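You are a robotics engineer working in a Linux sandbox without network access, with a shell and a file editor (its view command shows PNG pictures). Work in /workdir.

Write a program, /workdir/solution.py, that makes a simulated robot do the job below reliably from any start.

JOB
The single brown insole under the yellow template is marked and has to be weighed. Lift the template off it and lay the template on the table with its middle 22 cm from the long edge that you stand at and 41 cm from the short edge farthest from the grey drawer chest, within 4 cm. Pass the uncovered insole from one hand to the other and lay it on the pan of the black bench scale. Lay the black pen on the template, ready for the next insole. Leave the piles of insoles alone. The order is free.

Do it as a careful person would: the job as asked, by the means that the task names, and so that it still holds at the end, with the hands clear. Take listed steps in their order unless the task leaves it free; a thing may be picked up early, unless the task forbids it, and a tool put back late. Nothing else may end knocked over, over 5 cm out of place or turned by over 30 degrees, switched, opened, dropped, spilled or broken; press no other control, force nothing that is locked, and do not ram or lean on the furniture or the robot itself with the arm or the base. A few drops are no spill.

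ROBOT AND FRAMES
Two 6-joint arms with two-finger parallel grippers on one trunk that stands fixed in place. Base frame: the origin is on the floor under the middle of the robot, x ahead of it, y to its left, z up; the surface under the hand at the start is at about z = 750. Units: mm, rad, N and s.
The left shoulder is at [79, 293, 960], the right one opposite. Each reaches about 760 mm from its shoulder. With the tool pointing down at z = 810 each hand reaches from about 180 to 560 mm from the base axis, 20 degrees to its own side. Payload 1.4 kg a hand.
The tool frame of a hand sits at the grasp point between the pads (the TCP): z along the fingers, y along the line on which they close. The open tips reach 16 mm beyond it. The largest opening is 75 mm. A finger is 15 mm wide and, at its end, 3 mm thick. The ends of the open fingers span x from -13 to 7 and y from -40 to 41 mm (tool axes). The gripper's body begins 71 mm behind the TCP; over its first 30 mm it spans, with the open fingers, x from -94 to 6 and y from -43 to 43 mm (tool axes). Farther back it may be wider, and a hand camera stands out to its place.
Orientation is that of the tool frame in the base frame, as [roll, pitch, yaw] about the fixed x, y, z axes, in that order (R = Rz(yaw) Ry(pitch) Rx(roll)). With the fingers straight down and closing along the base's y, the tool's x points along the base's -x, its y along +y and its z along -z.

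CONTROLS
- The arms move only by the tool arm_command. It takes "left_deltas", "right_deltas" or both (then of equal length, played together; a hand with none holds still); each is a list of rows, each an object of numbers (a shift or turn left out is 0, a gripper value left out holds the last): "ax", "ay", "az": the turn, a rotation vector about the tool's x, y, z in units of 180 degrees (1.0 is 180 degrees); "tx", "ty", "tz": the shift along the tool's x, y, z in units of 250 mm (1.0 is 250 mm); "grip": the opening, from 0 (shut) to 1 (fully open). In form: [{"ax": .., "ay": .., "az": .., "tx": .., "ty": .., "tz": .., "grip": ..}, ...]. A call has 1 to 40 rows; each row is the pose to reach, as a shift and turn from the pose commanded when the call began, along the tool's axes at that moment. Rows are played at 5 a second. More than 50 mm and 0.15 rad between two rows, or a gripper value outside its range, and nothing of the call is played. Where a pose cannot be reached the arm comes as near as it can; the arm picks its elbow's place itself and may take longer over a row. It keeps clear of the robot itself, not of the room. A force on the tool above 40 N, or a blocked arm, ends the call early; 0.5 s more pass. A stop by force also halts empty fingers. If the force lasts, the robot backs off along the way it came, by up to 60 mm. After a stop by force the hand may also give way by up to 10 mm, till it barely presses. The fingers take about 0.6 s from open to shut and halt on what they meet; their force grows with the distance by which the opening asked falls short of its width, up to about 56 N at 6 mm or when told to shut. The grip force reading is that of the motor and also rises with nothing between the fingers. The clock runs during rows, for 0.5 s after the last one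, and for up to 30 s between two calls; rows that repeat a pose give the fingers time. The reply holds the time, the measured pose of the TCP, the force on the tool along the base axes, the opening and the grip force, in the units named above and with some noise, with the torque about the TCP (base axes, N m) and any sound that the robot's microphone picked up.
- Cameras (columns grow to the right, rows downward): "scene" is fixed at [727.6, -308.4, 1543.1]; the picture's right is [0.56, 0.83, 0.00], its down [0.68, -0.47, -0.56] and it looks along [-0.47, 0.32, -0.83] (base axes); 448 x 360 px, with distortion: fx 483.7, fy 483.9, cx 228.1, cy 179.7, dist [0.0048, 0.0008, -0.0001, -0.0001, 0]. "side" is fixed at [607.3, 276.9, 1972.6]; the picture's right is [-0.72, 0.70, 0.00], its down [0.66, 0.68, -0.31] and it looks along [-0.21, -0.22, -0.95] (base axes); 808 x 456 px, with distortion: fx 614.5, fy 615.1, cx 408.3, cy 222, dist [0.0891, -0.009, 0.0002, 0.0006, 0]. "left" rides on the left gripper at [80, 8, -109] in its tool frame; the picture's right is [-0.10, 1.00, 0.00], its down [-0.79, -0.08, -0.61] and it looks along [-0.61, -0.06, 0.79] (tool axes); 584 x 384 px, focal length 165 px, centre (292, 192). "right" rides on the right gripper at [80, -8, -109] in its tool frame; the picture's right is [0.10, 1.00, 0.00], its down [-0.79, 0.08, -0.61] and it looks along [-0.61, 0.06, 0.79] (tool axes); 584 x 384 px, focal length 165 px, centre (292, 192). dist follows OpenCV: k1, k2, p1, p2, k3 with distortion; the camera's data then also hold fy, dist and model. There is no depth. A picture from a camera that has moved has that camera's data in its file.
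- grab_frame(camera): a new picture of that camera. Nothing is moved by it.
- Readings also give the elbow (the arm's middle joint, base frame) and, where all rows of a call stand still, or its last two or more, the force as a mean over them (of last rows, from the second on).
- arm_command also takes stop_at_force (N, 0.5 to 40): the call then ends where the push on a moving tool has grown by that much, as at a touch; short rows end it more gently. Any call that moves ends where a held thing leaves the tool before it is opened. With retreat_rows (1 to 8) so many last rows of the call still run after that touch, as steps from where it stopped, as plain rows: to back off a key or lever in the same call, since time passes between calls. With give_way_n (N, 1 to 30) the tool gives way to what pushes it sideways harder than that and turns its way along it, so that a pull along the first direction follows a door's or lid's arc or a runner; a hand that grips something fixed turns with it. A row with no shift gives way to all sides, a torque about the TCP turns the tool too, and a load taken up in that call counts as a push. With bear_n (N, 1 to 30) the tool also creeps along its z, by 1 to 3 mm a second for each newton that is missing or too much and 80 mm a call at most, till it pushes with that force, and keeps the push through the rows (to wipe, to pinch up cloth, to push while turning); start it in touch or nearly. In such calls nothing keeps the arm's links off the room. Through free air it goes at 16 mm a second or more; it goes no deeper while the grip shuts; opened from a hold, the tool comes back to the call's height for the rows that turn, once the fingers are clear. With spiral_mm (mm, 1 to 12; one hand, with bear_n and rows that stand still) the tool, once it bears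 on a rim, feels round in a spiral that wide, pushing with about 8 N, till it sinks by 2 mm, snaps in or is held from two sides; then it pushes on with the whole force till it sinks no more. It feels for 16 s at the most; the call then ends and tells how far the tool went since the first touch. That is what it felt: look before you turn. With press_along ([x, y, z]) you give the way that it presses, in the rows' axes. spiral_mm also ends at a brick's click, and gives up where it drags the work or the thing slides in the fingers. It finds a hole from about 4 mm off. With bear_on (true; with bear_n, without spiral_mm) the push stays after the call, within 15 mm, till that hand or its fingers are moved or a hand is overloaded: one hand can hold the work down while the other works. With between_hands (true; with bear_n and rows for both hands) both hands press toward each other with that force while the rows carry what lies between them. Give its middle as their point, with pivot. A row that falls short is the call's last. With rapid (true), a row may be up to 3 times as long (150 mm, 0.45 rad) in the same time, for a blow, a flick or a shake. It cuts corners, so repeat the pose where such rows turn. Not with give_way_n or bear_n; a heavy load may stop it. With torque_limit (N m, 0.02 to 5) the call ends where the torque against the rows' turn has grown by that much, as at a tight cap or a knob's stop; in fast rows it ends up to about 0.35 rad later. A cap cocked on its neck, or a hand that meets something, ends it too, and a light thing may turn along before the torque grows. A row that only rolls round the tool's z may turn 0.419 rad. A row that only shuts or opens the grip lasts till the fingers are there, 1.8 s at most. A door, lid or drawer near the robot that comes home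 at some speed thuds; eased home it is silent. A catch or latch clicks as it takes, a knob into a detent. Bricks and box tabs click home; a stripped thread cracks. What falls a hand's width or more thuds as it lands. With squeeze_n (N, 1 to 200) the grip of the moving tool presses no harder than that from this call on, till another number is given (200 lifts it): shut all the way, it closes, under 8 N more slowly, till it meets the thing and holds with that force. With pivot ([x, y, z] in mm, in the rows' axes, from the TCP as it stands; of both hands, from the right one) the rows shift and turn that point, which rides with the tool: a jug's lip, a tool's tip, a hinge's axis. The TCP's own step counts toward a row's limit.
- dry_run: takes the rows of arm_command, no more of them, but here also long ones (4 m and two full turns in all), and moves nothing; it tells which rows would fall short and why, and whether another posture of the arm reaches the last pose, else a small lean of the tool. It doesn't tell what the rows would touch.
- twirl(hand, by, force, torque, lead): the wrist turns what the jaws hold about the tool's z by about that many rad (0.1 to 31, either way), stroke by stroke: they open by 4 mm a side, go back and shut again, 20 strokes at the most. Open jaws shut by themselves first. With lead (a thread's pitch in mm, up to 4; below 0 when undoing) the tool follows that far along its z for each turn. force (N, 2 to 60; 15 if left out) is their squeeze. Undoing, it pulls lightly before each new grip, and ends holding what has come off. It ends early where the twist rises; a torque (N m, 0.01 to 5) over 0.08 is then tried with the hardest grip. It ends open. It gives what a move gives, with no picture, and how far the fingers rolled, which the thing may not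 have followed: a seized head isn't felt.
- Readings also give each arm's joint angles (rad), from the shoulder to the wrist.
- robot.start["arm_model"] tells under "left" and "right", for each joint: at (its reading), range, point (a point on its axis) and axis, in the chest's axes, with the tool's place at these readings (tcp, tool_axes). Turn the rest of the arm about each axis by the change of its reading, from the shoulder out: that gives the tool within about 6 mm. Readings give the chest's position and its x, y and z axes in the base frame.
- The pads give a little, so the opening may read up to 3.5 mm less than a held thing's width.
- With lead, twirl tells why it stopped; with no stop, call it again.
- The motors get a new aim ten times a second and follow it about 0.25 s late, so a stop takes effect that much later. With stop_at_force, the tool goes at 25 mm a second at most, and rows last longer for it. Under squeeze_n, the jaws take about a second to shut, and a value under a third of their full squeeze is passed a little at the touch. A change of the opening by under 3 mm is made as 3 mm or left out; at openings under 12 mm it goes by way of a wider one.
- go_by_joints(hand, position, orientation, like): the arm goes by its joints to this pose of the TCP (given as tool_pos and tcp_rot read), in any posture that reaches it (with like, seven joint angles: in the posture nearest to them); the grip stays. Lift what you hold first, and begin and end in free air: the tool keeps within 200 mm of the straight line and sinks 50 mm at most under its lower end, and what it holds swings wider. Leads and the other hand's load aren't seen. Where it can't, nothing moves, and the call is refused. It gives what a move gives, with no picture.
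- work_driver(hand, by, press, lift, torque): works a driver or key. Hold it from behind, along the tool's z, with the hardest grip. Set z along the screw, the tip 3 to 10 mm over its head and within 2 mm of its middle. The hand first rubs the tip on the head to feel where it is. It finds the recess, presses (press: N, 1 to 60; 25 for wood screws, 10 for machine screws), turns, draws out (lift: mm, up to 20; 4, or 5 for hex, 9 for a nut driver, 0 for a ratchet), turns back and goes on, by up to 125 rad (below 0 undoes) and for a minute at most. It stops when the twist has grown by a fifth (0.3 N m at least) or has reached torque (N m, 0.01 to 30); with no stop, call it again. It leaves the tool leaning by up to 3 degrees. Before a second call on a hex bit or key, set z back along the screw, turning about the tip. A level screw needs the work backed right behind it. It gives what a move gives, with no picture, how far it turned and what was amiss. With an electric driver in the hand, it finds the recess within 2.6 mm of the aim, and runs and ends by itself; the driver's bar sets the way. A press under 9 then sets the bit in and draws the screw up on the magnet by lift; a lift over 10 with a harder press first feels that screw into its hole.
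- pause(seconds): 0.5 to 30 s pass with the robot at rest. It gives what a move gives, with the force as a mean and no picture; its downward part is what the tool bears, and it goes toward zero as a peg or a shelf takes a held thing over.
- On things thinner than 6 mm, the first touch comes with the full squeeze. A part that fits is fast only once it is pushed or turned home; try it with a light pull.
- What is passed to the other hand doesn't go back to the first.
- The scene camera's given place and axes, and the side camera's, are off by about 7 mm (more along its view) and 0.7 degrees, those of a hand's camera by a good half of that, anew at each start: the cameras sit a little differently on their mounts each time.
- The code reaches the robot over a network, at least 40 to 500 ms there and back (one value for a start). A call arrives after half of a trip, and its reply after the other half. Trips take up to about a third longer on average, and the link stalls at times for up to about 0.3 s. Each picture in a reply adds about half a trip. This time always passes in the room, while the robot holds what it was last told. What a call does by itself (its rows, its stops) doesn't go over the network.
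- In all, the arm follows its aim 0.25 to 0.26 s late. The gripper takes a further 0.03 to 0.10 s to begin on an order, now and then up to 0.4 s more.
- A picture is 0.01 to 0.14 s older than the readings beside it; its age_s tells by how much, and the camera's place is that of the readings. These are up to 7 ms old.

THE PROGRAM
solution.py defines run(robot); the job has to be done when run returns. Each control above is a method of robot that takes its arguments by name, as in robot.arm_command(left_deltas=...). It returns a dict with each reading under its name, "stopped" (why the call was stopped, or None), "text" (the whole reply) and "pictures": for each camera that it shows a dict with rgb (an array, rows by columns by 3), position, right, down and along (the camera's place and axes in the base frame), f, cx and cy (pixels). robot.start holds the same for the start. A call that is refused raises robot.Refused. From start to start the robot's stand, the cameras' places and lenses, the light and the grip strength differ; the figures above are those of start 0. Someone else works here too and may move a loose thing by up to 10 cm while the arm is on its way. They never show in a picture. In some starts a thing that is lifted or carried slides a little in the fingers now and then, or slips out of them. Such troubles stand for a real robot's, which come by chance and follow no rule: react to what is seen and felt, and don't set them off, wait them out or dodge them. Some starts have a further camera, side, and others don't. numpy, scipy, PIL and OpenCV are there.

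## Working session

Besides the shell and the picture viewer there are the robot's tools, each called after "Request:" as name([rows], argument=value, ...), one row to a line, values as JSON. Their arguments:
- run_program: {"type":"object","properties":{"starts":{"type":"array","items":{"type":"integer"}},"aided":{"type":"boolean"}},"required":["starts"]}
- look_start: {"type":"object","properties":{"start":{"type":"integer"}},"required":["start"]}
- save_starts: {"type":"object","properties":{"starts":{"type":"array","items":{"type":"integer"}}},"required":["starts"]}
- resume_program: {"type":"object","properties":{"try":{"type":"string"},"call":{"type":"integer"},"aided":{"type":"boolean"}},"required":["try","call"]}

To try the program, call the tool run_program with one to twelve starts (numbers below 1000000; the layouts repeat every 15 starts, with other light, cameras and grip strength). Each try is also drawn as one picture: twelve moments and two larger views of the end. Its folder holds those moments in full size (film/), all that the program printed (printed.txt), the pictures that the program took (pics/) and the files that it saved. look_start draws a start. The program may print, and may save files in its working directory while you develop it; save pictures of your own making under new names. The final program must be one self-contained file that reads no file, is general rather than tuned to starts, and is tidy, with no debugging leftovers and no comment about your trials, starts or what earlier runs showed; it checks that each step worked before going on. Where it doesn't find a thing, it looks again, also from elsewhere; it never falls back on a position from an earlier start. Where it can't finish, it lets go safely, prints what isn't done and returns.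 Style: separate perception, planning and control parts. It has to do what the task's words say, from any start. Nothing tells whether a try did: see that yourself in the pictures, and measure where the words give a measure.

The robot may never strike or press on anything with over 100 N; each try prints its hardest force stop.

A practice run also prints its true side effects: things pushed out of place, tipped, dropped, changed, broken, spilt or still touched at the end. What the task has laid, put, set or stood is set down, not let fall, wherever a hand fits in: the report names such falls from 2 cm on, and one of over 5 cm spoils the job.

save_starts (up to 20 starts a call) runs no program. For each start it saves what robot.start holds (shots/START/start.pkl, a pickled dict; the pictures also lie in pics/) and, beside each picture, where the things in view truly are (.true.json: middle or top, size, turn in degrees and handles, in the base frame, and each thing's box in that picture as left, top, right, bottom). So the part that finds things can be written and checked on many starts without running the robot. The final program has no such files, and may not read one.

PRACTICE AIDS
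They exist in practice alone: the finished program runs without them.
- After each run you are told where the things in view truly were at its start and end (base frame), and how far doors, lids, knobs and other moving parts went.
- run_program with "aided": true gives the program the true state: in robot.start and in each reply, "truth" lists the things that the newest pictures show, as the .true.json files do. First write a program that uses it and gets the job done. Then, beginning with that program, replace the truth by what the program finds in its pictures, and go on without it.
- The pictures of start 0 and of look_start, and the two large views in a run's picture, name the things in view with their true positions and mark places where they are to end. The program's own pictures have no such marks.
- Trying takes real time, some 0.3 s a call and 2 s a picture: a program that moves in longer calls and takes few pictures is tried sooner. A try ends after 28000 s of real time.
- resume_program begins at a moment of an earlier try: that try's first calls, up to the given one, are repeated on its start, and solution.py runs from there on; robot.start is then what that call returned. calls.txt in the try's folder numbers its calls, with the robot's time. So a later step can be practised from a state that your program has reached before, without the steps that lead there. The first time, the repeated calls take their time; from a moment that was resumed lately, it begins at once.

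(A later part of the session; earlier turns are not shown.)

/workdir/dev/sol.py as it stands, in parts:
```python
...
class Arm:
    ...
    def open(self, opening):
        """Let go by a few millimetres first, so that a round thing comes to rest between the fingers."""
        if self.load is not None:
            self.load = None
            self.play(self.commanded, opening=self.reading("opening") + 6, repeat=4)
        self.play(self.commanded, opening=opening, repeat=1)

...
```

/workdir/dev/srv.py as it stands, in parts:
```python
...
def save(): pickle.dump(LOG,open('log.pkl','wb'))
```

```bash
cd /workdir && ls dev dev/src | head -150; ls runs/050_start177 runs/048_start164; grep -n -i "spot" -r dev/*.py dev/src/*.py dev/*.md dev/*.txt 2>/dev/null | head -30
```

```text
dev:
ba.py
base.py
c1.py
crop.py
data.py
e1.py
e2.py
e3.py
e4.py
e5.py
e6.py
e7.py
e8.py
e9.py
f1.py
f2.py
f3.py
final_044_045.py
final_048.py
fing.py
g1.py
g2.py
g3.py
k1.py
k2.py
kin.py
lib.py
mk.sh
mont.py
o1.py
o2.py
out
pile.py
q1.py
q2.py
sol.py
src
src_bak1
src_bak2
src_bak3
src_bak4
src_bak5
srv.py
summ.py
sumr.py
t1.py
t10.py
t11.py
t12.py
t2.py
t20.py
t21.py
t22.py
t23.py
t24.py
t25.py
t26.py
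t27.py
t28.py
t29.py
t3.py
t30.py
t31.py
t32.py
t33.py
t34.py
t35.py
t36.py
t37.py
t38.py
t4.py
t40.py
t41.py
t42.py
t43.py
t44.py
t45.py
t46.py
t47.py
t5.py
t6.py
t7.py
t8.py
t9.py
tile.py
tr.sh
trk.py
tt.py
v1.py
vl.py
vp.py

dev/src:
a_head.py
b_perc.py
build.py
c_plan.py
d_ctrl.py
e_job.py
ed.py
ins.txt
tpl.txt
x_drop.py
x_noside.py
x_oor.py
x_shake.py
x_slide.py
x_swing.py
x_under.py
z_dbg.py
runs/048_start164:
calls.txt
film
film.png
pics
printed.txt
solution.py

runs/050_start177:
calls.txt
film
film.png
pics
printed.txt
solution.py
dev/final_044_045.py:864:    def spot(shift, turn):
dev/final_044_045.py:873:    spots = (spot(shift, turn) for shift in range(0, 250, 25) for turn in (45, 55, 35))
dev/final_044_045.py:874:    return first_easy(product(spots), ease, enough=0.35)[0]
dev/final_044_045.py:1380:        spot = plan_handover(giver, taker, self.goal)
dev/final_044_045.py:1381:        short_of_scale = plan_off_scale(INSOLE, spot, self.places[SCALE])
dev/final_044_045.py:1383:            self.carry(giver, spot @ pose(short_of_scale))      # to right a drooping toe in time
dev/final_044_045.py:1384:        self.carry(giver, spot)
dev/final_044_045.py:1386:        if angle_between(place, spot) > 16:
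dev/final_048.py:865:    def spot(shift, turn):
dev/final_048.py:874:    spots = (spot(shift, turn) for shift in range(0, 250, 25) for turn in (45, 55, 35))
dev/final_048.py:875:    return first_easy(product(spots), ease, enough=0.35)[0]
dev/final_048.py:1381:        spot = plan_handover(giver, taker, self.goal)
dev/final_048.py:1382:        short_of_scale = plan_off_scale(INSOLE, spot, self.places[SCALE])
dev/final_048.py:1384:            self.carry(giver, spot @ pose(short_of_scale))      # to right a drooping toe in time
dev/final_048.py:1385:        self.carry(giver, spot)
dev/final_048.py:1387:        if angle_between(place, spot) > 16:
dev/sol.py:865:    def spot(shift, turn):
dev/sol.py:874:    spots = (spot(shift, turn) for shift in range(0, 250, 25) for turn in (45, 55, 35))
dev/sol.py:875:    return first_easy(product(spots), ease, enough=0.35)[0]
dev/sol.py:1381:        spot = plan_handover(giver, taker, self.goal)
dev/sol.py:1382:        short_of_scale = plan_off_scale(INSOLE, spot, self.places[SCALE])
dev/sol.py:1384:            self.carry(giver, spot @ pose(short_of_scale))      # to right a drooping toe in time
dev/sol.py:1385:        self.carry(giver, spot)
dev/sol.py:1387:        if angle_between(place, spot) > 16:
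dev/t43.py:6:        if ' spot ' in l: on=True;sp=l.split('spot')[1];k=0
dev/src/c_plan.py:191:    def spot(shift, turn):
dev/src/c_plan.py:200:    spots = (spot(shift, turn) for shift in range(0, 250, 25) for turn in (45, 55, 35))
dev/src/c_plan.py:201:    return first_easy(product(spots), ease, enough=0.35)[0]
dev/src/e_job.py:280:        spot = plan_handover(giver, taker, self.goal)
dev/src/e_job.py:281:        short_of_scale = plan_off_scale(INSOLE, spot, self.places[SCALE])
```

```bash
cd /workdir && grep -n -iE "410|220|GOAL|edge" solution.py | head -80
```

```text
21:FROM_LONG_EDGE = 220.0      # where the template's middle belongs
22:FROM_SHORT_EDGE = 410.0
342:SCALE_SIZE = np.array([220.0, 170.0])
352:REACHES = (14, 10, 6, 4, 3, 2, 2)       # pixels within which a fit seeks edges, round by round
415:    """The full pose near `guess` that lays the thing's rim on the edges in the picture.
433:        edges, clear = pixels + normals * (grain * offsets)[:, None], falls > 0.25
436:            return ((view.project(points, frame(v)) - edges) * normals).sum(1) / grain
544:# Perception: the table's edges
548:class Edge:
554:        """How far inside the edge a point lies."""
571:def straight_edge(points, inward, yaws):
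586:    return Edge(normal * np.sign(normal @ rough), on_line.mean(0), 2.0 * len(on_line) / abs(rough).max())
589:def long_edge(rim):
590:    """The edge that the robot stands at."""
591:    edge = straight_edge(*rim, np.arange(-80, 81, 1.0))
592:    return edge if edge and edge.length > 150 and -450 < edge.depth((0, 0)) < 0 else None
595:def short_edge(rim, front, inner):
596:    """The edge at the robot's left, beyond the point `inner`; the drawer chest stands at the
601:    edge = straight_edge(points[plausible], inward[plausible], yaw + np.arange(-6, 6.1, 1.0))
602:    return edge if edge and edge.length > 90 else None
669:        edges = pixels + normals * offsets[:, None]
670:        values = adjust(lambda v: ((outline(v)[0] - edges) * normals).sum(1), values, spread,
841:    """The pose to which the open hand stands up, lest its leaning fingers stay wedged on the insole."""
862:def plan_handover(giver, taker, goal):
863:    """Where the insole changes hands: low over the table near its edge, where the taking hand
867:        xy = apply(goal, [45 - FROM_LONG_EDGE + 127 * forward, 200 - 220 * sideways - shift, 0])
868:        return flat_pose(xy, TABLE_Z + HANDOVER_HEIGHT, yaw_of(goal) - turn)
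878:def agreeing(edges):
879:    """Of weighted sightings of one edge, the group with the most weight that agrees."""
880:    groups = [[(other, weight) for other, weight in edges if abs(other.depth(edge.point)) < 35]
881:              for edge, _ in edges]
885:def weight_of(edges):
886:    return sum(weight for _, weight in edges)
889:def template_goal(front, side):
890:    """The template's middle, from weighted sightings of the long and the short edge."""
891:    normal = sum(edge.normal * weight for edge, weight in front)
894:    goal = np.zeros(2)
895:    for axis, edges, inset in ((normal, front, FROM_LONG_EDGE), (across, side, FROM_SHORT_EDGE)):
896:        offsets, weights = zip(*((edge.point @ axis, weight) for edge, weight in edges))
897:        goal += (np.average(offsets, weights=weights) + inset) * axis
898:    return flat_pose(goal, TABLE_Z + TEMPLATE.rest, bearing(normal))
1125:        self.goal = self.pan = None
1147:        for arm, xy in ((self.left, (470, 120)), (self.right, (420, -80)), (self.left, (560, 220)),
1148:                        (self.right, (380, -220)), (self.left, (560, 20))):
1217:        """Work out the template's place from the table's edges, each seen twice if possible."""
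1223:            front = long_edge(rim)
1226:            side = short_edge(rim, front or agreeing(fronts)[0][0], template[:2, 3]) if fronts else None
1242:        self.goal = template_goal(agreeing(fronts), agreeing(sides))
1253:                xy = apply(self.goal, [shift - 70, -30, 0])[:2]
1381:        spot = plan_handover(giver, taker, self.goal)
1427:        if self.goal is None:
1430:        arm, target = self.pick(TEMPLATE, grips, turned(self.goal, (0, 10, 20, -10)))
1438:        if apart(uprighting(view, template[:3, 2]) @ template, self.goal) > 25:
```

View /workdir/runs/050_start177/film.png

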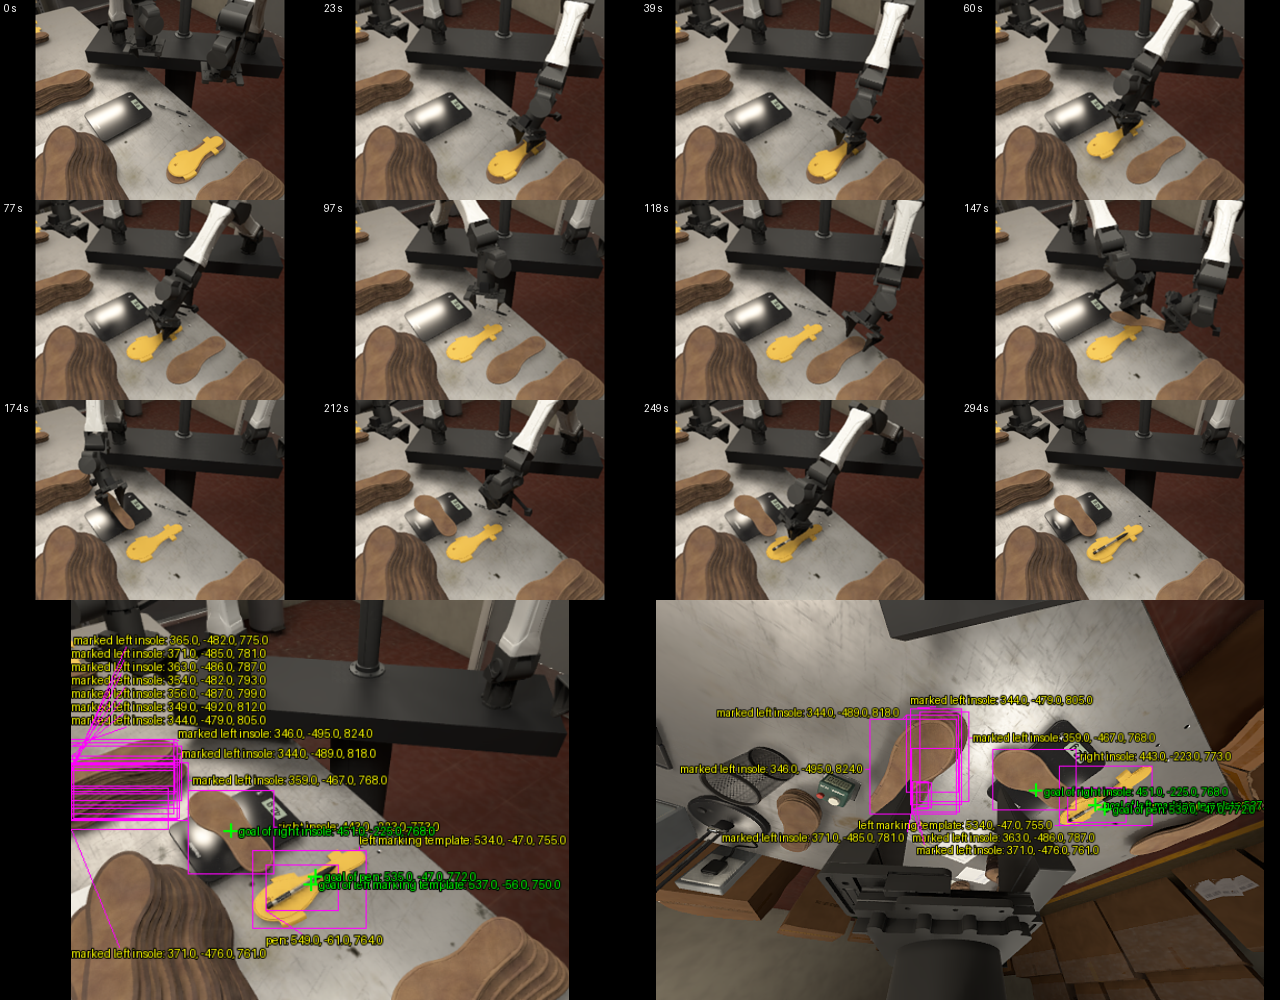

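```bash
cd /workdir && python3 - <<'E'
from PIL import Image, ImageDraw
starts=[171,172,173,174,175,176,178,179,180]
W,H=500,400
m=Image.new('RGB',(W*3,H*3))
for i,s in enumerate(starts):
    im=Image.open(f'runs/050_start{s}/film.png').convert('RGB').crop((70,600,570,1000))
    ImageDraw.Draw(im).text((5,3),str(s),fill=(0,255,255))
    m.paste(im,((i%3)*W,(i//3)*H))
m.save('dev/out/ends_050.png')
E
for s in 171 172 173 174 175 176 177 178 179 180; do echo == $s; cat runs/050_start$s/printed.txt; grep -ciE "left the tool|slip|thud" runs/050_start$s/calls.txt; done; ls runs/050_start175/film
```

```text
== 171
Done: laying the template at its place on the table
Done: passing the insole from hand to hand onto the scale
Done: laying the pen on the template
0
== 172
Done: laying the template at its place on the table
Done: passing the insole from hand to hand onto the scale
Done: laying the pen on the template
0
== 173
Done: laying the template at its place on the table
Done: passing the insole from hand to hand onto the scale
Done: laying the pen on the template
0
== 174
Done: laying the template at its place on the table
Done: passing the insole from hand to hand onto the scale
Done: laying the pen on the template
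0
== 175
Setback in passing the insole from hand to hand onto the scale: the insole has moved.
Setback in passing the insole from hand to hand onto the scale: the insole has moved.
Done: laying the template at its place on the table
Done: passing the insole from hand to hand onto the scale
Done: laying the pen on the template
0
== 176
Setback in passing the insole from hand to hand onto the scale: the insole has moved.
Done: laying the template at its place on the table
Done: passing the insole from hand to hand onto the scale
Done: laying the pen on the template
0
== 177
Done: laying the template at its place on the table
Done: passing the insole from hand to hand onto the scale
Done: laying the pen on the template
0
== 178
Done: laying the template at its place on the table
Done: passing the insole from hand to hand onto the scale
Done: laying the pen on the template
0
== 179
Done: laying the template at its place on the table
Done: passing the insole from hand to hand onto the scale
Done: laying the pen on the template
0
== 180
Setback in passing the insole from hand to hand onto the scale: the insole has moved.
Done: laying the template at its place on the table
Done: passing the insole from hand to hand onto the scale
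Done: laying the pen on the template
0
00_0s.png
01_22s.png
02_43s.png
03_63s.png
04_81s.png
05_102s.png
06_127s.png
07_160s.png
08_198s.png
09_232s.png
10_281s.png
11_336s.png
```

View /workdir/dev/out/ends_050.png

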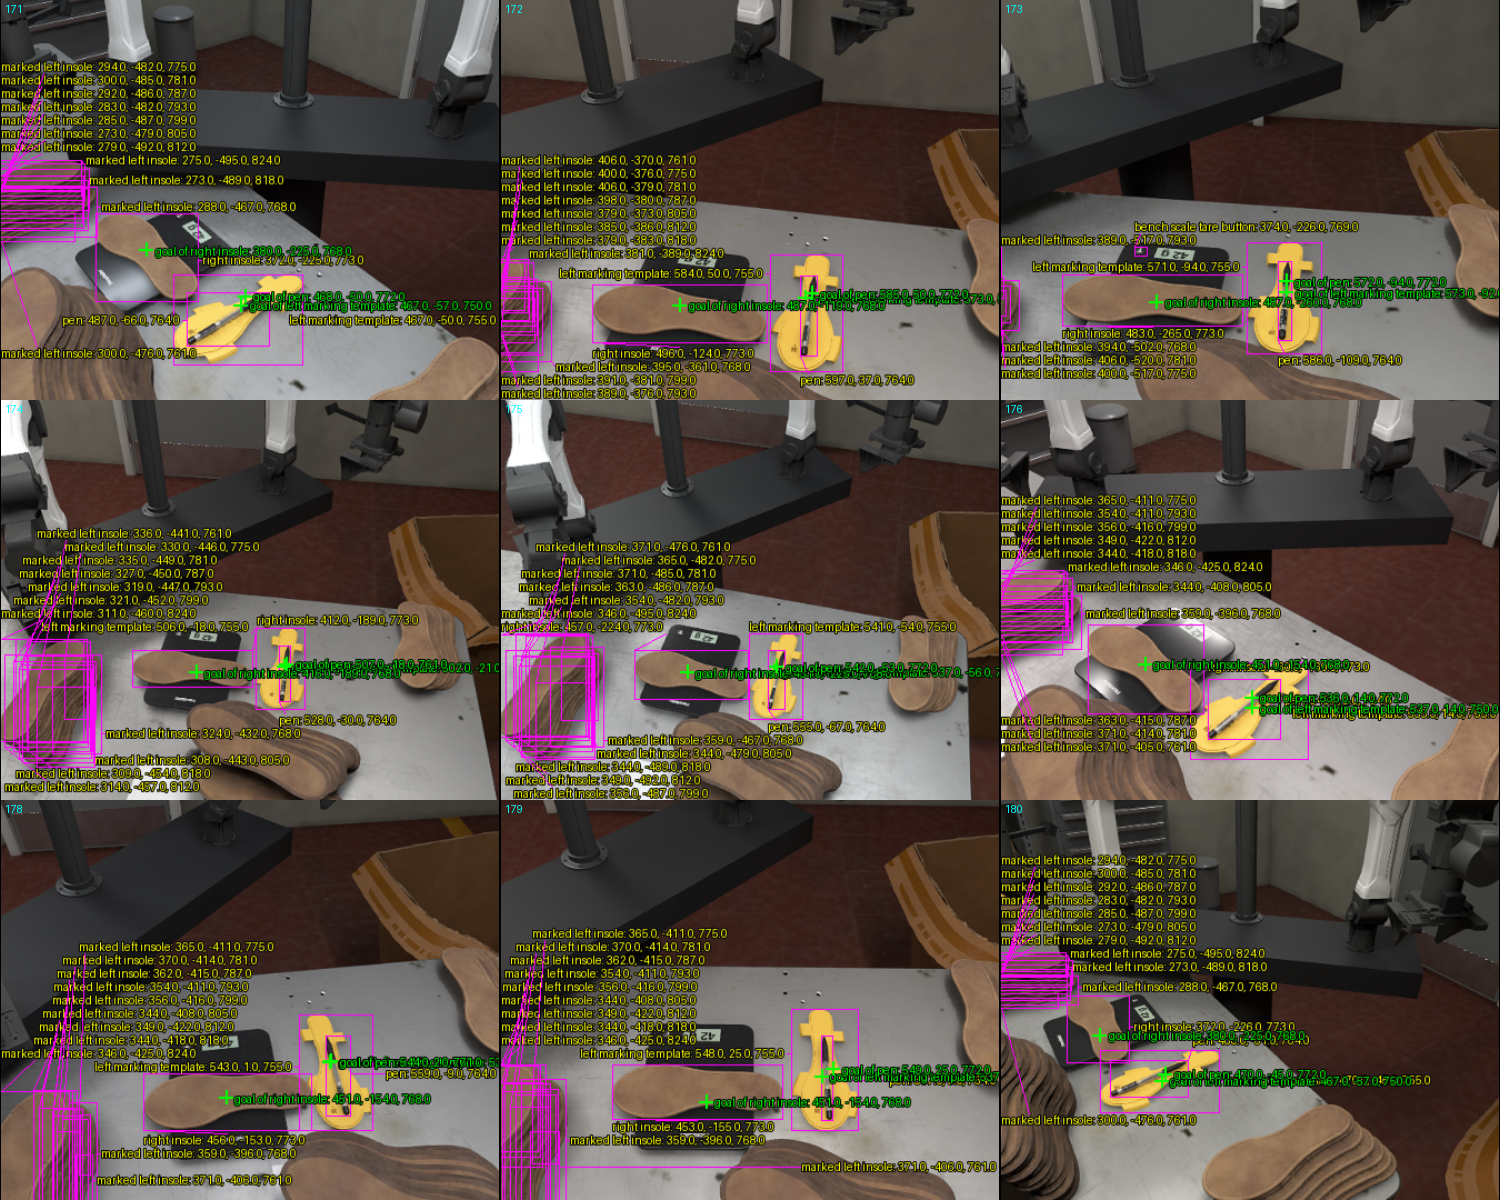

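View /workdir/runs/050_start175/film.png

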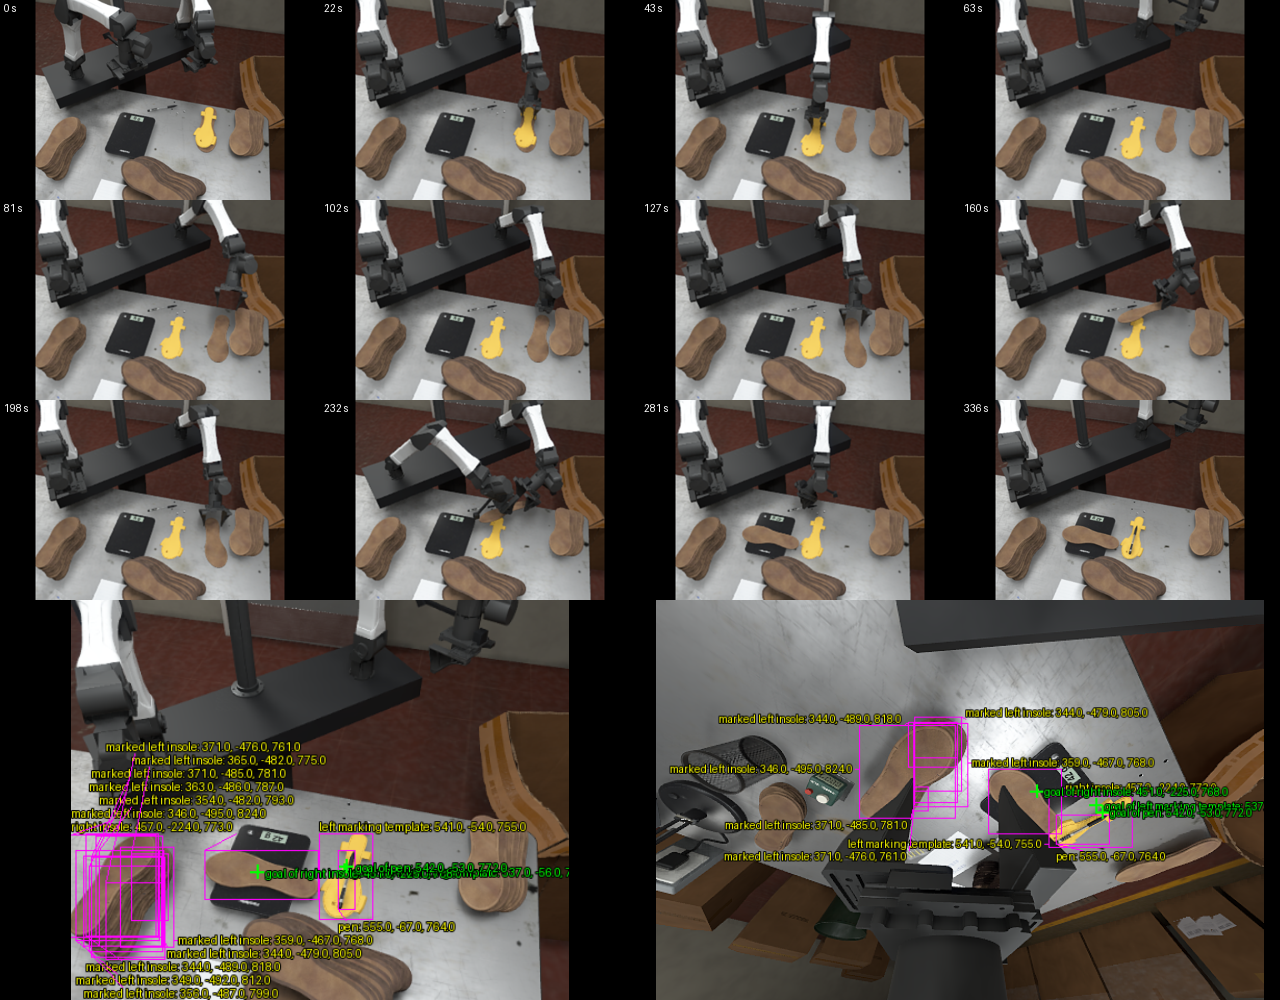

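```bash
cd /workdir && cat runs/048_start162/printed.txt; head -5 runs/050_start175/calls.txt | cut -c1-250; echo ...; awk '1' runs/050_start175/calls.txt | cut -c1-200 | sed -n 120,230p
```

```text
Setback in laying the template at its place on the table: the template slipped out of the left hand.
Done: laying the template at its place on the table
Done: passing the insole from hand to hand onto the scale
Done: laying the pen on the template
1 2.2 s arm_command
2 4.2 s arm_command
3 4.3 s grab_frame
4 4.5 s grab_frame
5 8.5 s arm_command
...
120 120.5 s arm_command
121 121.3 s arm_command
122 122.1 s arm_command
123 122.9 s arm_command
124 123.8 s arm_command
125 123.8 s grab_frame
126 124.8 s arm_command
127 125.6 s arm_command
128 126.4 s arm_command
129 127.2 s arm_command
130 128.0 s arm_command
131 128.8 s arm_command
132 129.6 s arm_command
133 130.4 s arm_command
134 131.2 s arm_command
135 132.0 s arm_command
136 132.1 s grab_frame
137 134.6 s arm_command
138 136.3 s arm_command
139 137.4 s arm_command
140 137.5 s grab_frame
141 138.4 s arm_command
142 141.1 s arm_command
143 141.9 s arm_command
144 142.0 s grab_frame
145 142.9 s arm_command
146 143.8 s arm_command
147 144.6 s arm_command
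148 144.7 s grab_frame
149 148.5 s arm_command
150 148.6 s grab_frame
151 150.3 s arm_command
152 151.1 s arm_command
153 151.9 s arm_command
154 152.7 s arm_command
155 153.6 s arm_command
156 153.7 s grab_frame
157 154.8 s arm_command
158 155.8 s arm_command
159 159.6 s arm_command
160 162.2 s arm_command
161 163.0 s arm_command
162 163.8 s arm_command
163 164.6 s arm_command
164 165.4 s arm_command
165 166.2 s arm_command
166 167.1 s arm_command
167 167.9 s arm_command
168 168.7 s arm_command
169 169.5 s arm_command
170 170.3 s arm_command
171 171.1 s arm_command
172 171.9 s arm_command
173 172.7 s arm_command
174 173.5 s arm_command
175 174.4 s arm_command
176 175.2 s arm_command
177 176.0 s arm_command
178 178.2 s arm_command
179 179.4 s arm_command
180 180.6 s arm_command
181 182.1 s arm_command
182 183.1 s arm_command
183 184.3 s arm_command
184 185.3 s arm_command
185 185.4 s grab_frame
186 186.9 s arm_command
187 187.8 s arm_command
188 188.6 s arm_command
189 189.4 s arm_command
190 189.5 s grab_frame
191 190.4 s arm_command
192 191.2 s arm_command
193 191.3 s grab_frame
194 192.2 s arm_command
195 193.0 s arm_command
196 193.1 s grab_frame
197 194.1 s arm_command
198 194.9 s arm_command
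199 195.7 s arm_command
200 196.5 s arm_command
201 197.3 s arm_command
202 198.1 s arm_command
203 198.2 s grab_frame
204 200.5 s arm_command
205 202.2 s arm_command
206 203.3 s arm_command
207 203.4 s grab_frame
208 204.3 s arm_command
209 205.1 s arm_command
210 207.7 s arm_command
211 208.5 s arm_command
212 208.6 s grab_frame
213 209.6 s arm_command
214 210.4 s arm_command
215 211.2 s arm_command
216 212.1 s arm_command
217 212.2 s grab_frame
218 215.9 s arm_command
219 216.0 s grab_frame
220 217.3 s arm_command
221 218.1 s arm_command
222 218.2 s grab_frame
223 219.2 s arm_command
224 219.3 s grab_frame
225 220.2 s arm_command
226 221.1 s arm_command
227 221.9 s arm_command
228 222.7 s arm_command
229 223.5 s arm_command
230 223.6 s grab_frame
```

```bash
cd /workdir && sed -n 1335,1525p solution.py
```

```text
        return arm, target

    def pick_insole(self, arm, grips, targets=None):
        """Lift the insole, first getting it clear of whatever it has come to lie against."""
        for swings_left in (2, 1, 0):
            _, grip, _, view = self.approach(INSOLE, [arm], grips, targets)
            cramped = cramped_finger(view, grip.at(self.places[INSOLE], -INSOLE.rest), grip.opening)
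            if not (cramped and swings_left) or self.on_scale(self.places[INSOLE]):
                break
            try:
                self.swing_heel(arm, -cramped * direction(grip.heading)[0])
            except OutOfReach:
                break
        self.lift(arm, INSOLE, grip, (0, -70 * overhung_side(view, self.places[INSOLE]), 0))

    def carry(self, arm, target):
        """Take the load to a pose in the air, and return the hand's view from there."""
        place = self.places[arm.load.thing]
        start = plan_hold(arm, flat_pose(place[:2, 3], max(place[2, 3], target[2, 3]), yaw_of(place)))
        if start[2, 3] > arm.tool[2, 3] + 8 or angle_between(start, arm.tool) > 7:
            arm.settle(start, 5)
        for _ in range(3):
            wanted = plan_hold(arm, target)
            arm.settle(wanted, 4, step=25)
            view = self.inspect_load(arm)
            again = plan_hold(arm, target)
            if distance(again, wanted) < 6 and angle_between(again, wanted) < 3:
                break
        return view

    def set_down(self, arm, target):
        """Lower the load until it rests, let go and draw the hand up."""
        load = arm.load
        arm.settle(plan_hold(arm, raised(target, 25)), 2.0, step=15)
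        if not arm.touch_down(arm.tip[2] - target[2, 3] + 35):
            raise Setback(f"there is nothing under the {load.thing.name}")
        self.places[load.thing] = arm.tool @ load.in_hand
        arm.move(raised(arm.commanded, 4))
        arm.open(load.grip.opening + 4)
        if load.grip.soft_width:
            arm.move(plan_release(arm, load.grip), step=10)
        arm.rise(70, step=20)

    def hand_over(self):
        """Pass the insole from the left hand, which holds its heel, to the right hand."""
        giver, taker, grip = self.left, self.right, TAKING_GRIP
        spot = plan_handover(giver, taker, self.goal)
        short_of_scale = plan_off_scale(INSOLE, spot, self.places[SCALE])
        if any(short_of_scale):
            self.carry(giver, spot @ pose(short_of_scale))      # to right a drooping toe in time
        self.carry(giver, spot)
        place = self.places[INSOLE]
        if angle_between(place, spot) > 16:
            raise Setback("the insole hangs askew")
        taker.travel(grip.at(levelled(place), 100, 50), opening=FULL_OPENING)
        giver.check_load()
        seen = identify(taker.look()[0], OFFERED, place, place[2, 3], radius=60, width=giver.load.width)
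        if seen is None:
            raise Setback("the right hand does not see the insole in the left")
        self.places[INSOLE] = seen.pose
        stages = 45, 14, np.mean(grip.heights)
        tip = self.line_up(taker, INSOLE, grip, stages, 0.5, seen_as=OFFERED, width=seen.width)
        if self.places[INSOLE][2, 0] < -0.25:
            raise Setback("the insole's toe droops")
        self.seize(taker, INSOLE, grip, tip, plan_lay(taker, grip, pan_targets(self.pan)))
        self.passed = True
        giver.open(FULL_OPENING)
        giver.move(giver.tool @ pose([0, 0, -80]), step=20)
        giver.park()
        self.inspect_load(taker)

    def recover(self):
        """Put down what the hands hold, and lift them clear."""
        for arm in sorted(self.arms, key=lambda arm: (arm.load is not None, arm is self.right)):
            try:
                if arm.load is not None:
                    arm.settle(plan_hold(arm, raised(arm.load.haven, 30)), 6, step=20)
                    self.set_down(arm, arm.load.haven)
            except Setback as setback:
                print(f"Setback in putting down: {setback}.")
            try:
                if arm.load is not None or arm.tip[2] < TRAVEL_Z - 25:
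                    arm.open(max(arm.reading("opening") + 20, 44))
                    arm.rise(max(TRAVEL_Z - arm.tip[2], 20), step=20)
                if any(other.load for other in self.arms):
                    arm.park()
            except Setback as setback:
                print(f"Setback in drawing back: {setback}.")

    # ---- the steps and their checks

    def lay_template(self):
        if self.goal is None:
            self.measure_table()
        grips = TEMPLATE_GRIP.variants((35, 42)) + [TEMPLATE_END_GRIP, replace(TEMPLATE_END_GRIP, tilt=42)]
        arm, target = self.pick(TEMPLATE, grips, turned(self.goal, (0, 10, 20, -10)))
        target[2, 3] = arm.load.haven[2, 3]     # the height as this arm reckons it
        self.carry(arm, raised(target, 22))
        self.set_down(arm, target)

    def check_template(self):
        _, view = self.locate(TEMPLATE, self.arms)
        template = self.places[TEMPLATE]
        if apart(uprighting(view, template[:3, 2]) @ template, self.goal) > 25:
            raise Setback("the template lies off its place")

    def lay_insole(self):
        """Once it has changed hands, the insole stays with the right hand."""
        if self.pan is None:
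            self.find_pan()
            self.calibrate(self.right)
        if self.passed:
            self.pick_insole(self.right, WAIST_GRIP.variants((30, 38, 15)), pan_targets(self.pan))
        else:
            self.pick_insole(self.left, [HEEL_GRIP])
            self.hand_over()
        target = plan_lay(self.right, self.right.load.grip, pan_targets(self.pan))
        self.carry(self.right, raised(target, 30))
        self.set_down(self.right, target)

    def check_insole(self):
        _, view = self.locate(INSOLE, [self.right], 180)
        if self.sight(view, SCALE, self.places[SCALE]):
            self.pan = pan_of(view, self.places[SCALE])
        else:
            self.find_pan()
        if apart(self.places[INSOLE], self.pan) > 35:
            raise Setback("the insole lies off the pan")

    def lay_pen(self):
        template = levelled(self.places[TEMPLATE])
        arm, target = self.pick(PEN, pen_grips(self.tries[PEN]), pen_targets(template))
        view = self.carry(arm, raised(target, CARRY - 5))
        if not self.sight(view, TEMPLATE, self.places[TEMPLATE]):
            raise Setback("the template is not to be seen")
        self.set_down(arm, levelled(self.places[TEMPLATE]) @ inv(template) @ target)
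        self.link.pause(2.0)

    def check_pen(self):
        _, view = self.locate(TEMPLATE, self.arms)
        template = self.places[TEMPLATE]
        for pen in search(view.within(template), PEN, (10, 0), 70, 2 + PEN.rest):
            if abs(pen.pose[1, 3]) < 17 and pen.quality > 0.35:
                self.places[PEN] = levelled(template @ pen.pose)
                return
        raise Setback("the pen does not lie on the template")

    def see_to(self, thing, lay, check):
        """Lay a thing unless it has been laid, and check it; try again after a setback."""
        while thing in self.laid or self.tries[thing] < TRIES:
            try:
                if thing not in self.laid:
                    self.tries[thing] += 1
                    lay()
                check()
                self.laid.add(thing)
                return
            except Setback as setback:
                print(f"Setback in {TASKS[thing]}: {setback}.")
                self.laid.discard(thing)
                self.recover()

    def work(self):
        """Go through the steps until a whole round of them finds nothing left to do."""
        while True:
            before = dict(self.tries)
            self.see_to(TEMPLATE, self.lay_template, self.check_template)
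            if TEMPLATE in self.laid:
                self.see_to(INSOLE, self.lay_insole, self.check_insole)
                self.see_to(PEN, self.lay_pen, self.check_pen)
            if self.tries == before:
                return

    def finish(self):
        """Leave the hands empty and clear, and say how things stand."""
        self.recover()
        for arm in self.arms:
            try:
                arm.park()
            except Setback as setback:
                print(f"Setback in drawing back: {setback}.")
        for thing, task in TASKS.items():
            print("Done:" if thing in self.laid else "NOT done:", task)


def run(robot):
    job = Job(robot)
    try:
        job.work()
    finally:
        job.finish()
```

```bash
cd /workdir && grep -n -B22 -A6 "has moved" solution.py | sed -n 1,90p; ls runs/050_start175/pics | grep png | tr '\n' ' '
```

```text
1178-            for again in (True, False):
1179-                headings = yaw_of(expected) + turn + np.array([0, 180, 90, -90])
1180-                try:
1181-                    arm, view = self.look_from(arms, expected[:2, 3], headings)
1182-                except OutOfReach:
1183-                    break
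1184-                if not self.sight(view, thing, expected):
1185-                    break
1186-                found = self.places[thing]
1187-                askew = abs(direction(yaw_of(found) - yaw_of(expected))[1])
1188-                if not again or (apart(found, expected) < 45 and askew < 0.35):
1189-                    return arm, view
1190-                expected = found
1191-        raise Setback(f"the {thing.name} is not to be seen")
1192-
1193-    def follow(self, arm, thing, seen_as=None, width=1.0):
1194-        """Refit a thing that the hand is closing in on; return the fingertips' place in its frame."""
1195-        view, tool = arm.look()
1196-        last = self.places[thing]
1197-        now = refit(view, seen_as or thing, last, width)
1198-        lenience = 0.05 * np.clip(self.tries[thing] - 2, 0, 3)      # it may lie awkwardly after a fall
1199-        if now.quality < GOOD_FIT - lenience or apart(now.pose, last) > 25:
1200:            raise Setback(f"the {thing.name} has moved")
1201-        self.places[thing] = levelled(now.pose) if thing.slender else now.pose
1202-        return apply(inv(self.places[thing]) @ tool, TIP)
1203-
1204-    def inspect_load(self, arm):
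1205-        """See how the held thing sits in the fingers now, where it may have swung; return the view."""
1206-        arm.check_load()
000_left.png 000_right.png 000_scene.png 000_side.png 003_side.png 004_scene.png 006_left.png 009_left.png 011_left.png 013_left.png 016_left.png 022_left.png 026_left.png 031_left.png 038_left.png 043_left.png 047_left.png 074_left.png 077_side.png 078_scene.png 080_right.png 084_left.png 088_left.png 092_left.png 095_left.png 098_left.png 133_left.png 136_left.png 138_left.png 145_left.png 157_left.png 162_left.png 167_left.png 171_left.png 173_right.png 180_right.png 212_left.png 218_left.png 221_left.png 224_left.png 232_left.png 236_left.png 242_left.png 247_left.png 249_right.png 252_right.png 254_right.png 261_right.png 265_right.png 273_right.png 276_right.png 301_right.png 303_side.png 304_scene.png 307_left.png 311_left.png 314_left.png 321_left.png 335_left.png 340_left.png 343_left.png 359_left.png 361_left.png 364_right.png 368_left.png 
```

```bash
cd /workdir && python3 - <<'E'
from PIL import Image, ImageDraw
n=['145_left','162_left','171_left','173_right','180_right','212_left']
m=Image.new('RGB',(584*3,384*2))
for i,k in enumerate(n):
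    im=Image.open(f'runs/050_start175/pics/{k}.png').convert('RGB').resize((584,384))
    ImageDraw.Draw(im).text((5,3),k,fill=(0,255,255))
    m.paste(im,((i%3)*584,(i//3)*384))
m.save('dev/out/m175.png')
E
```

```text
(no output)
```

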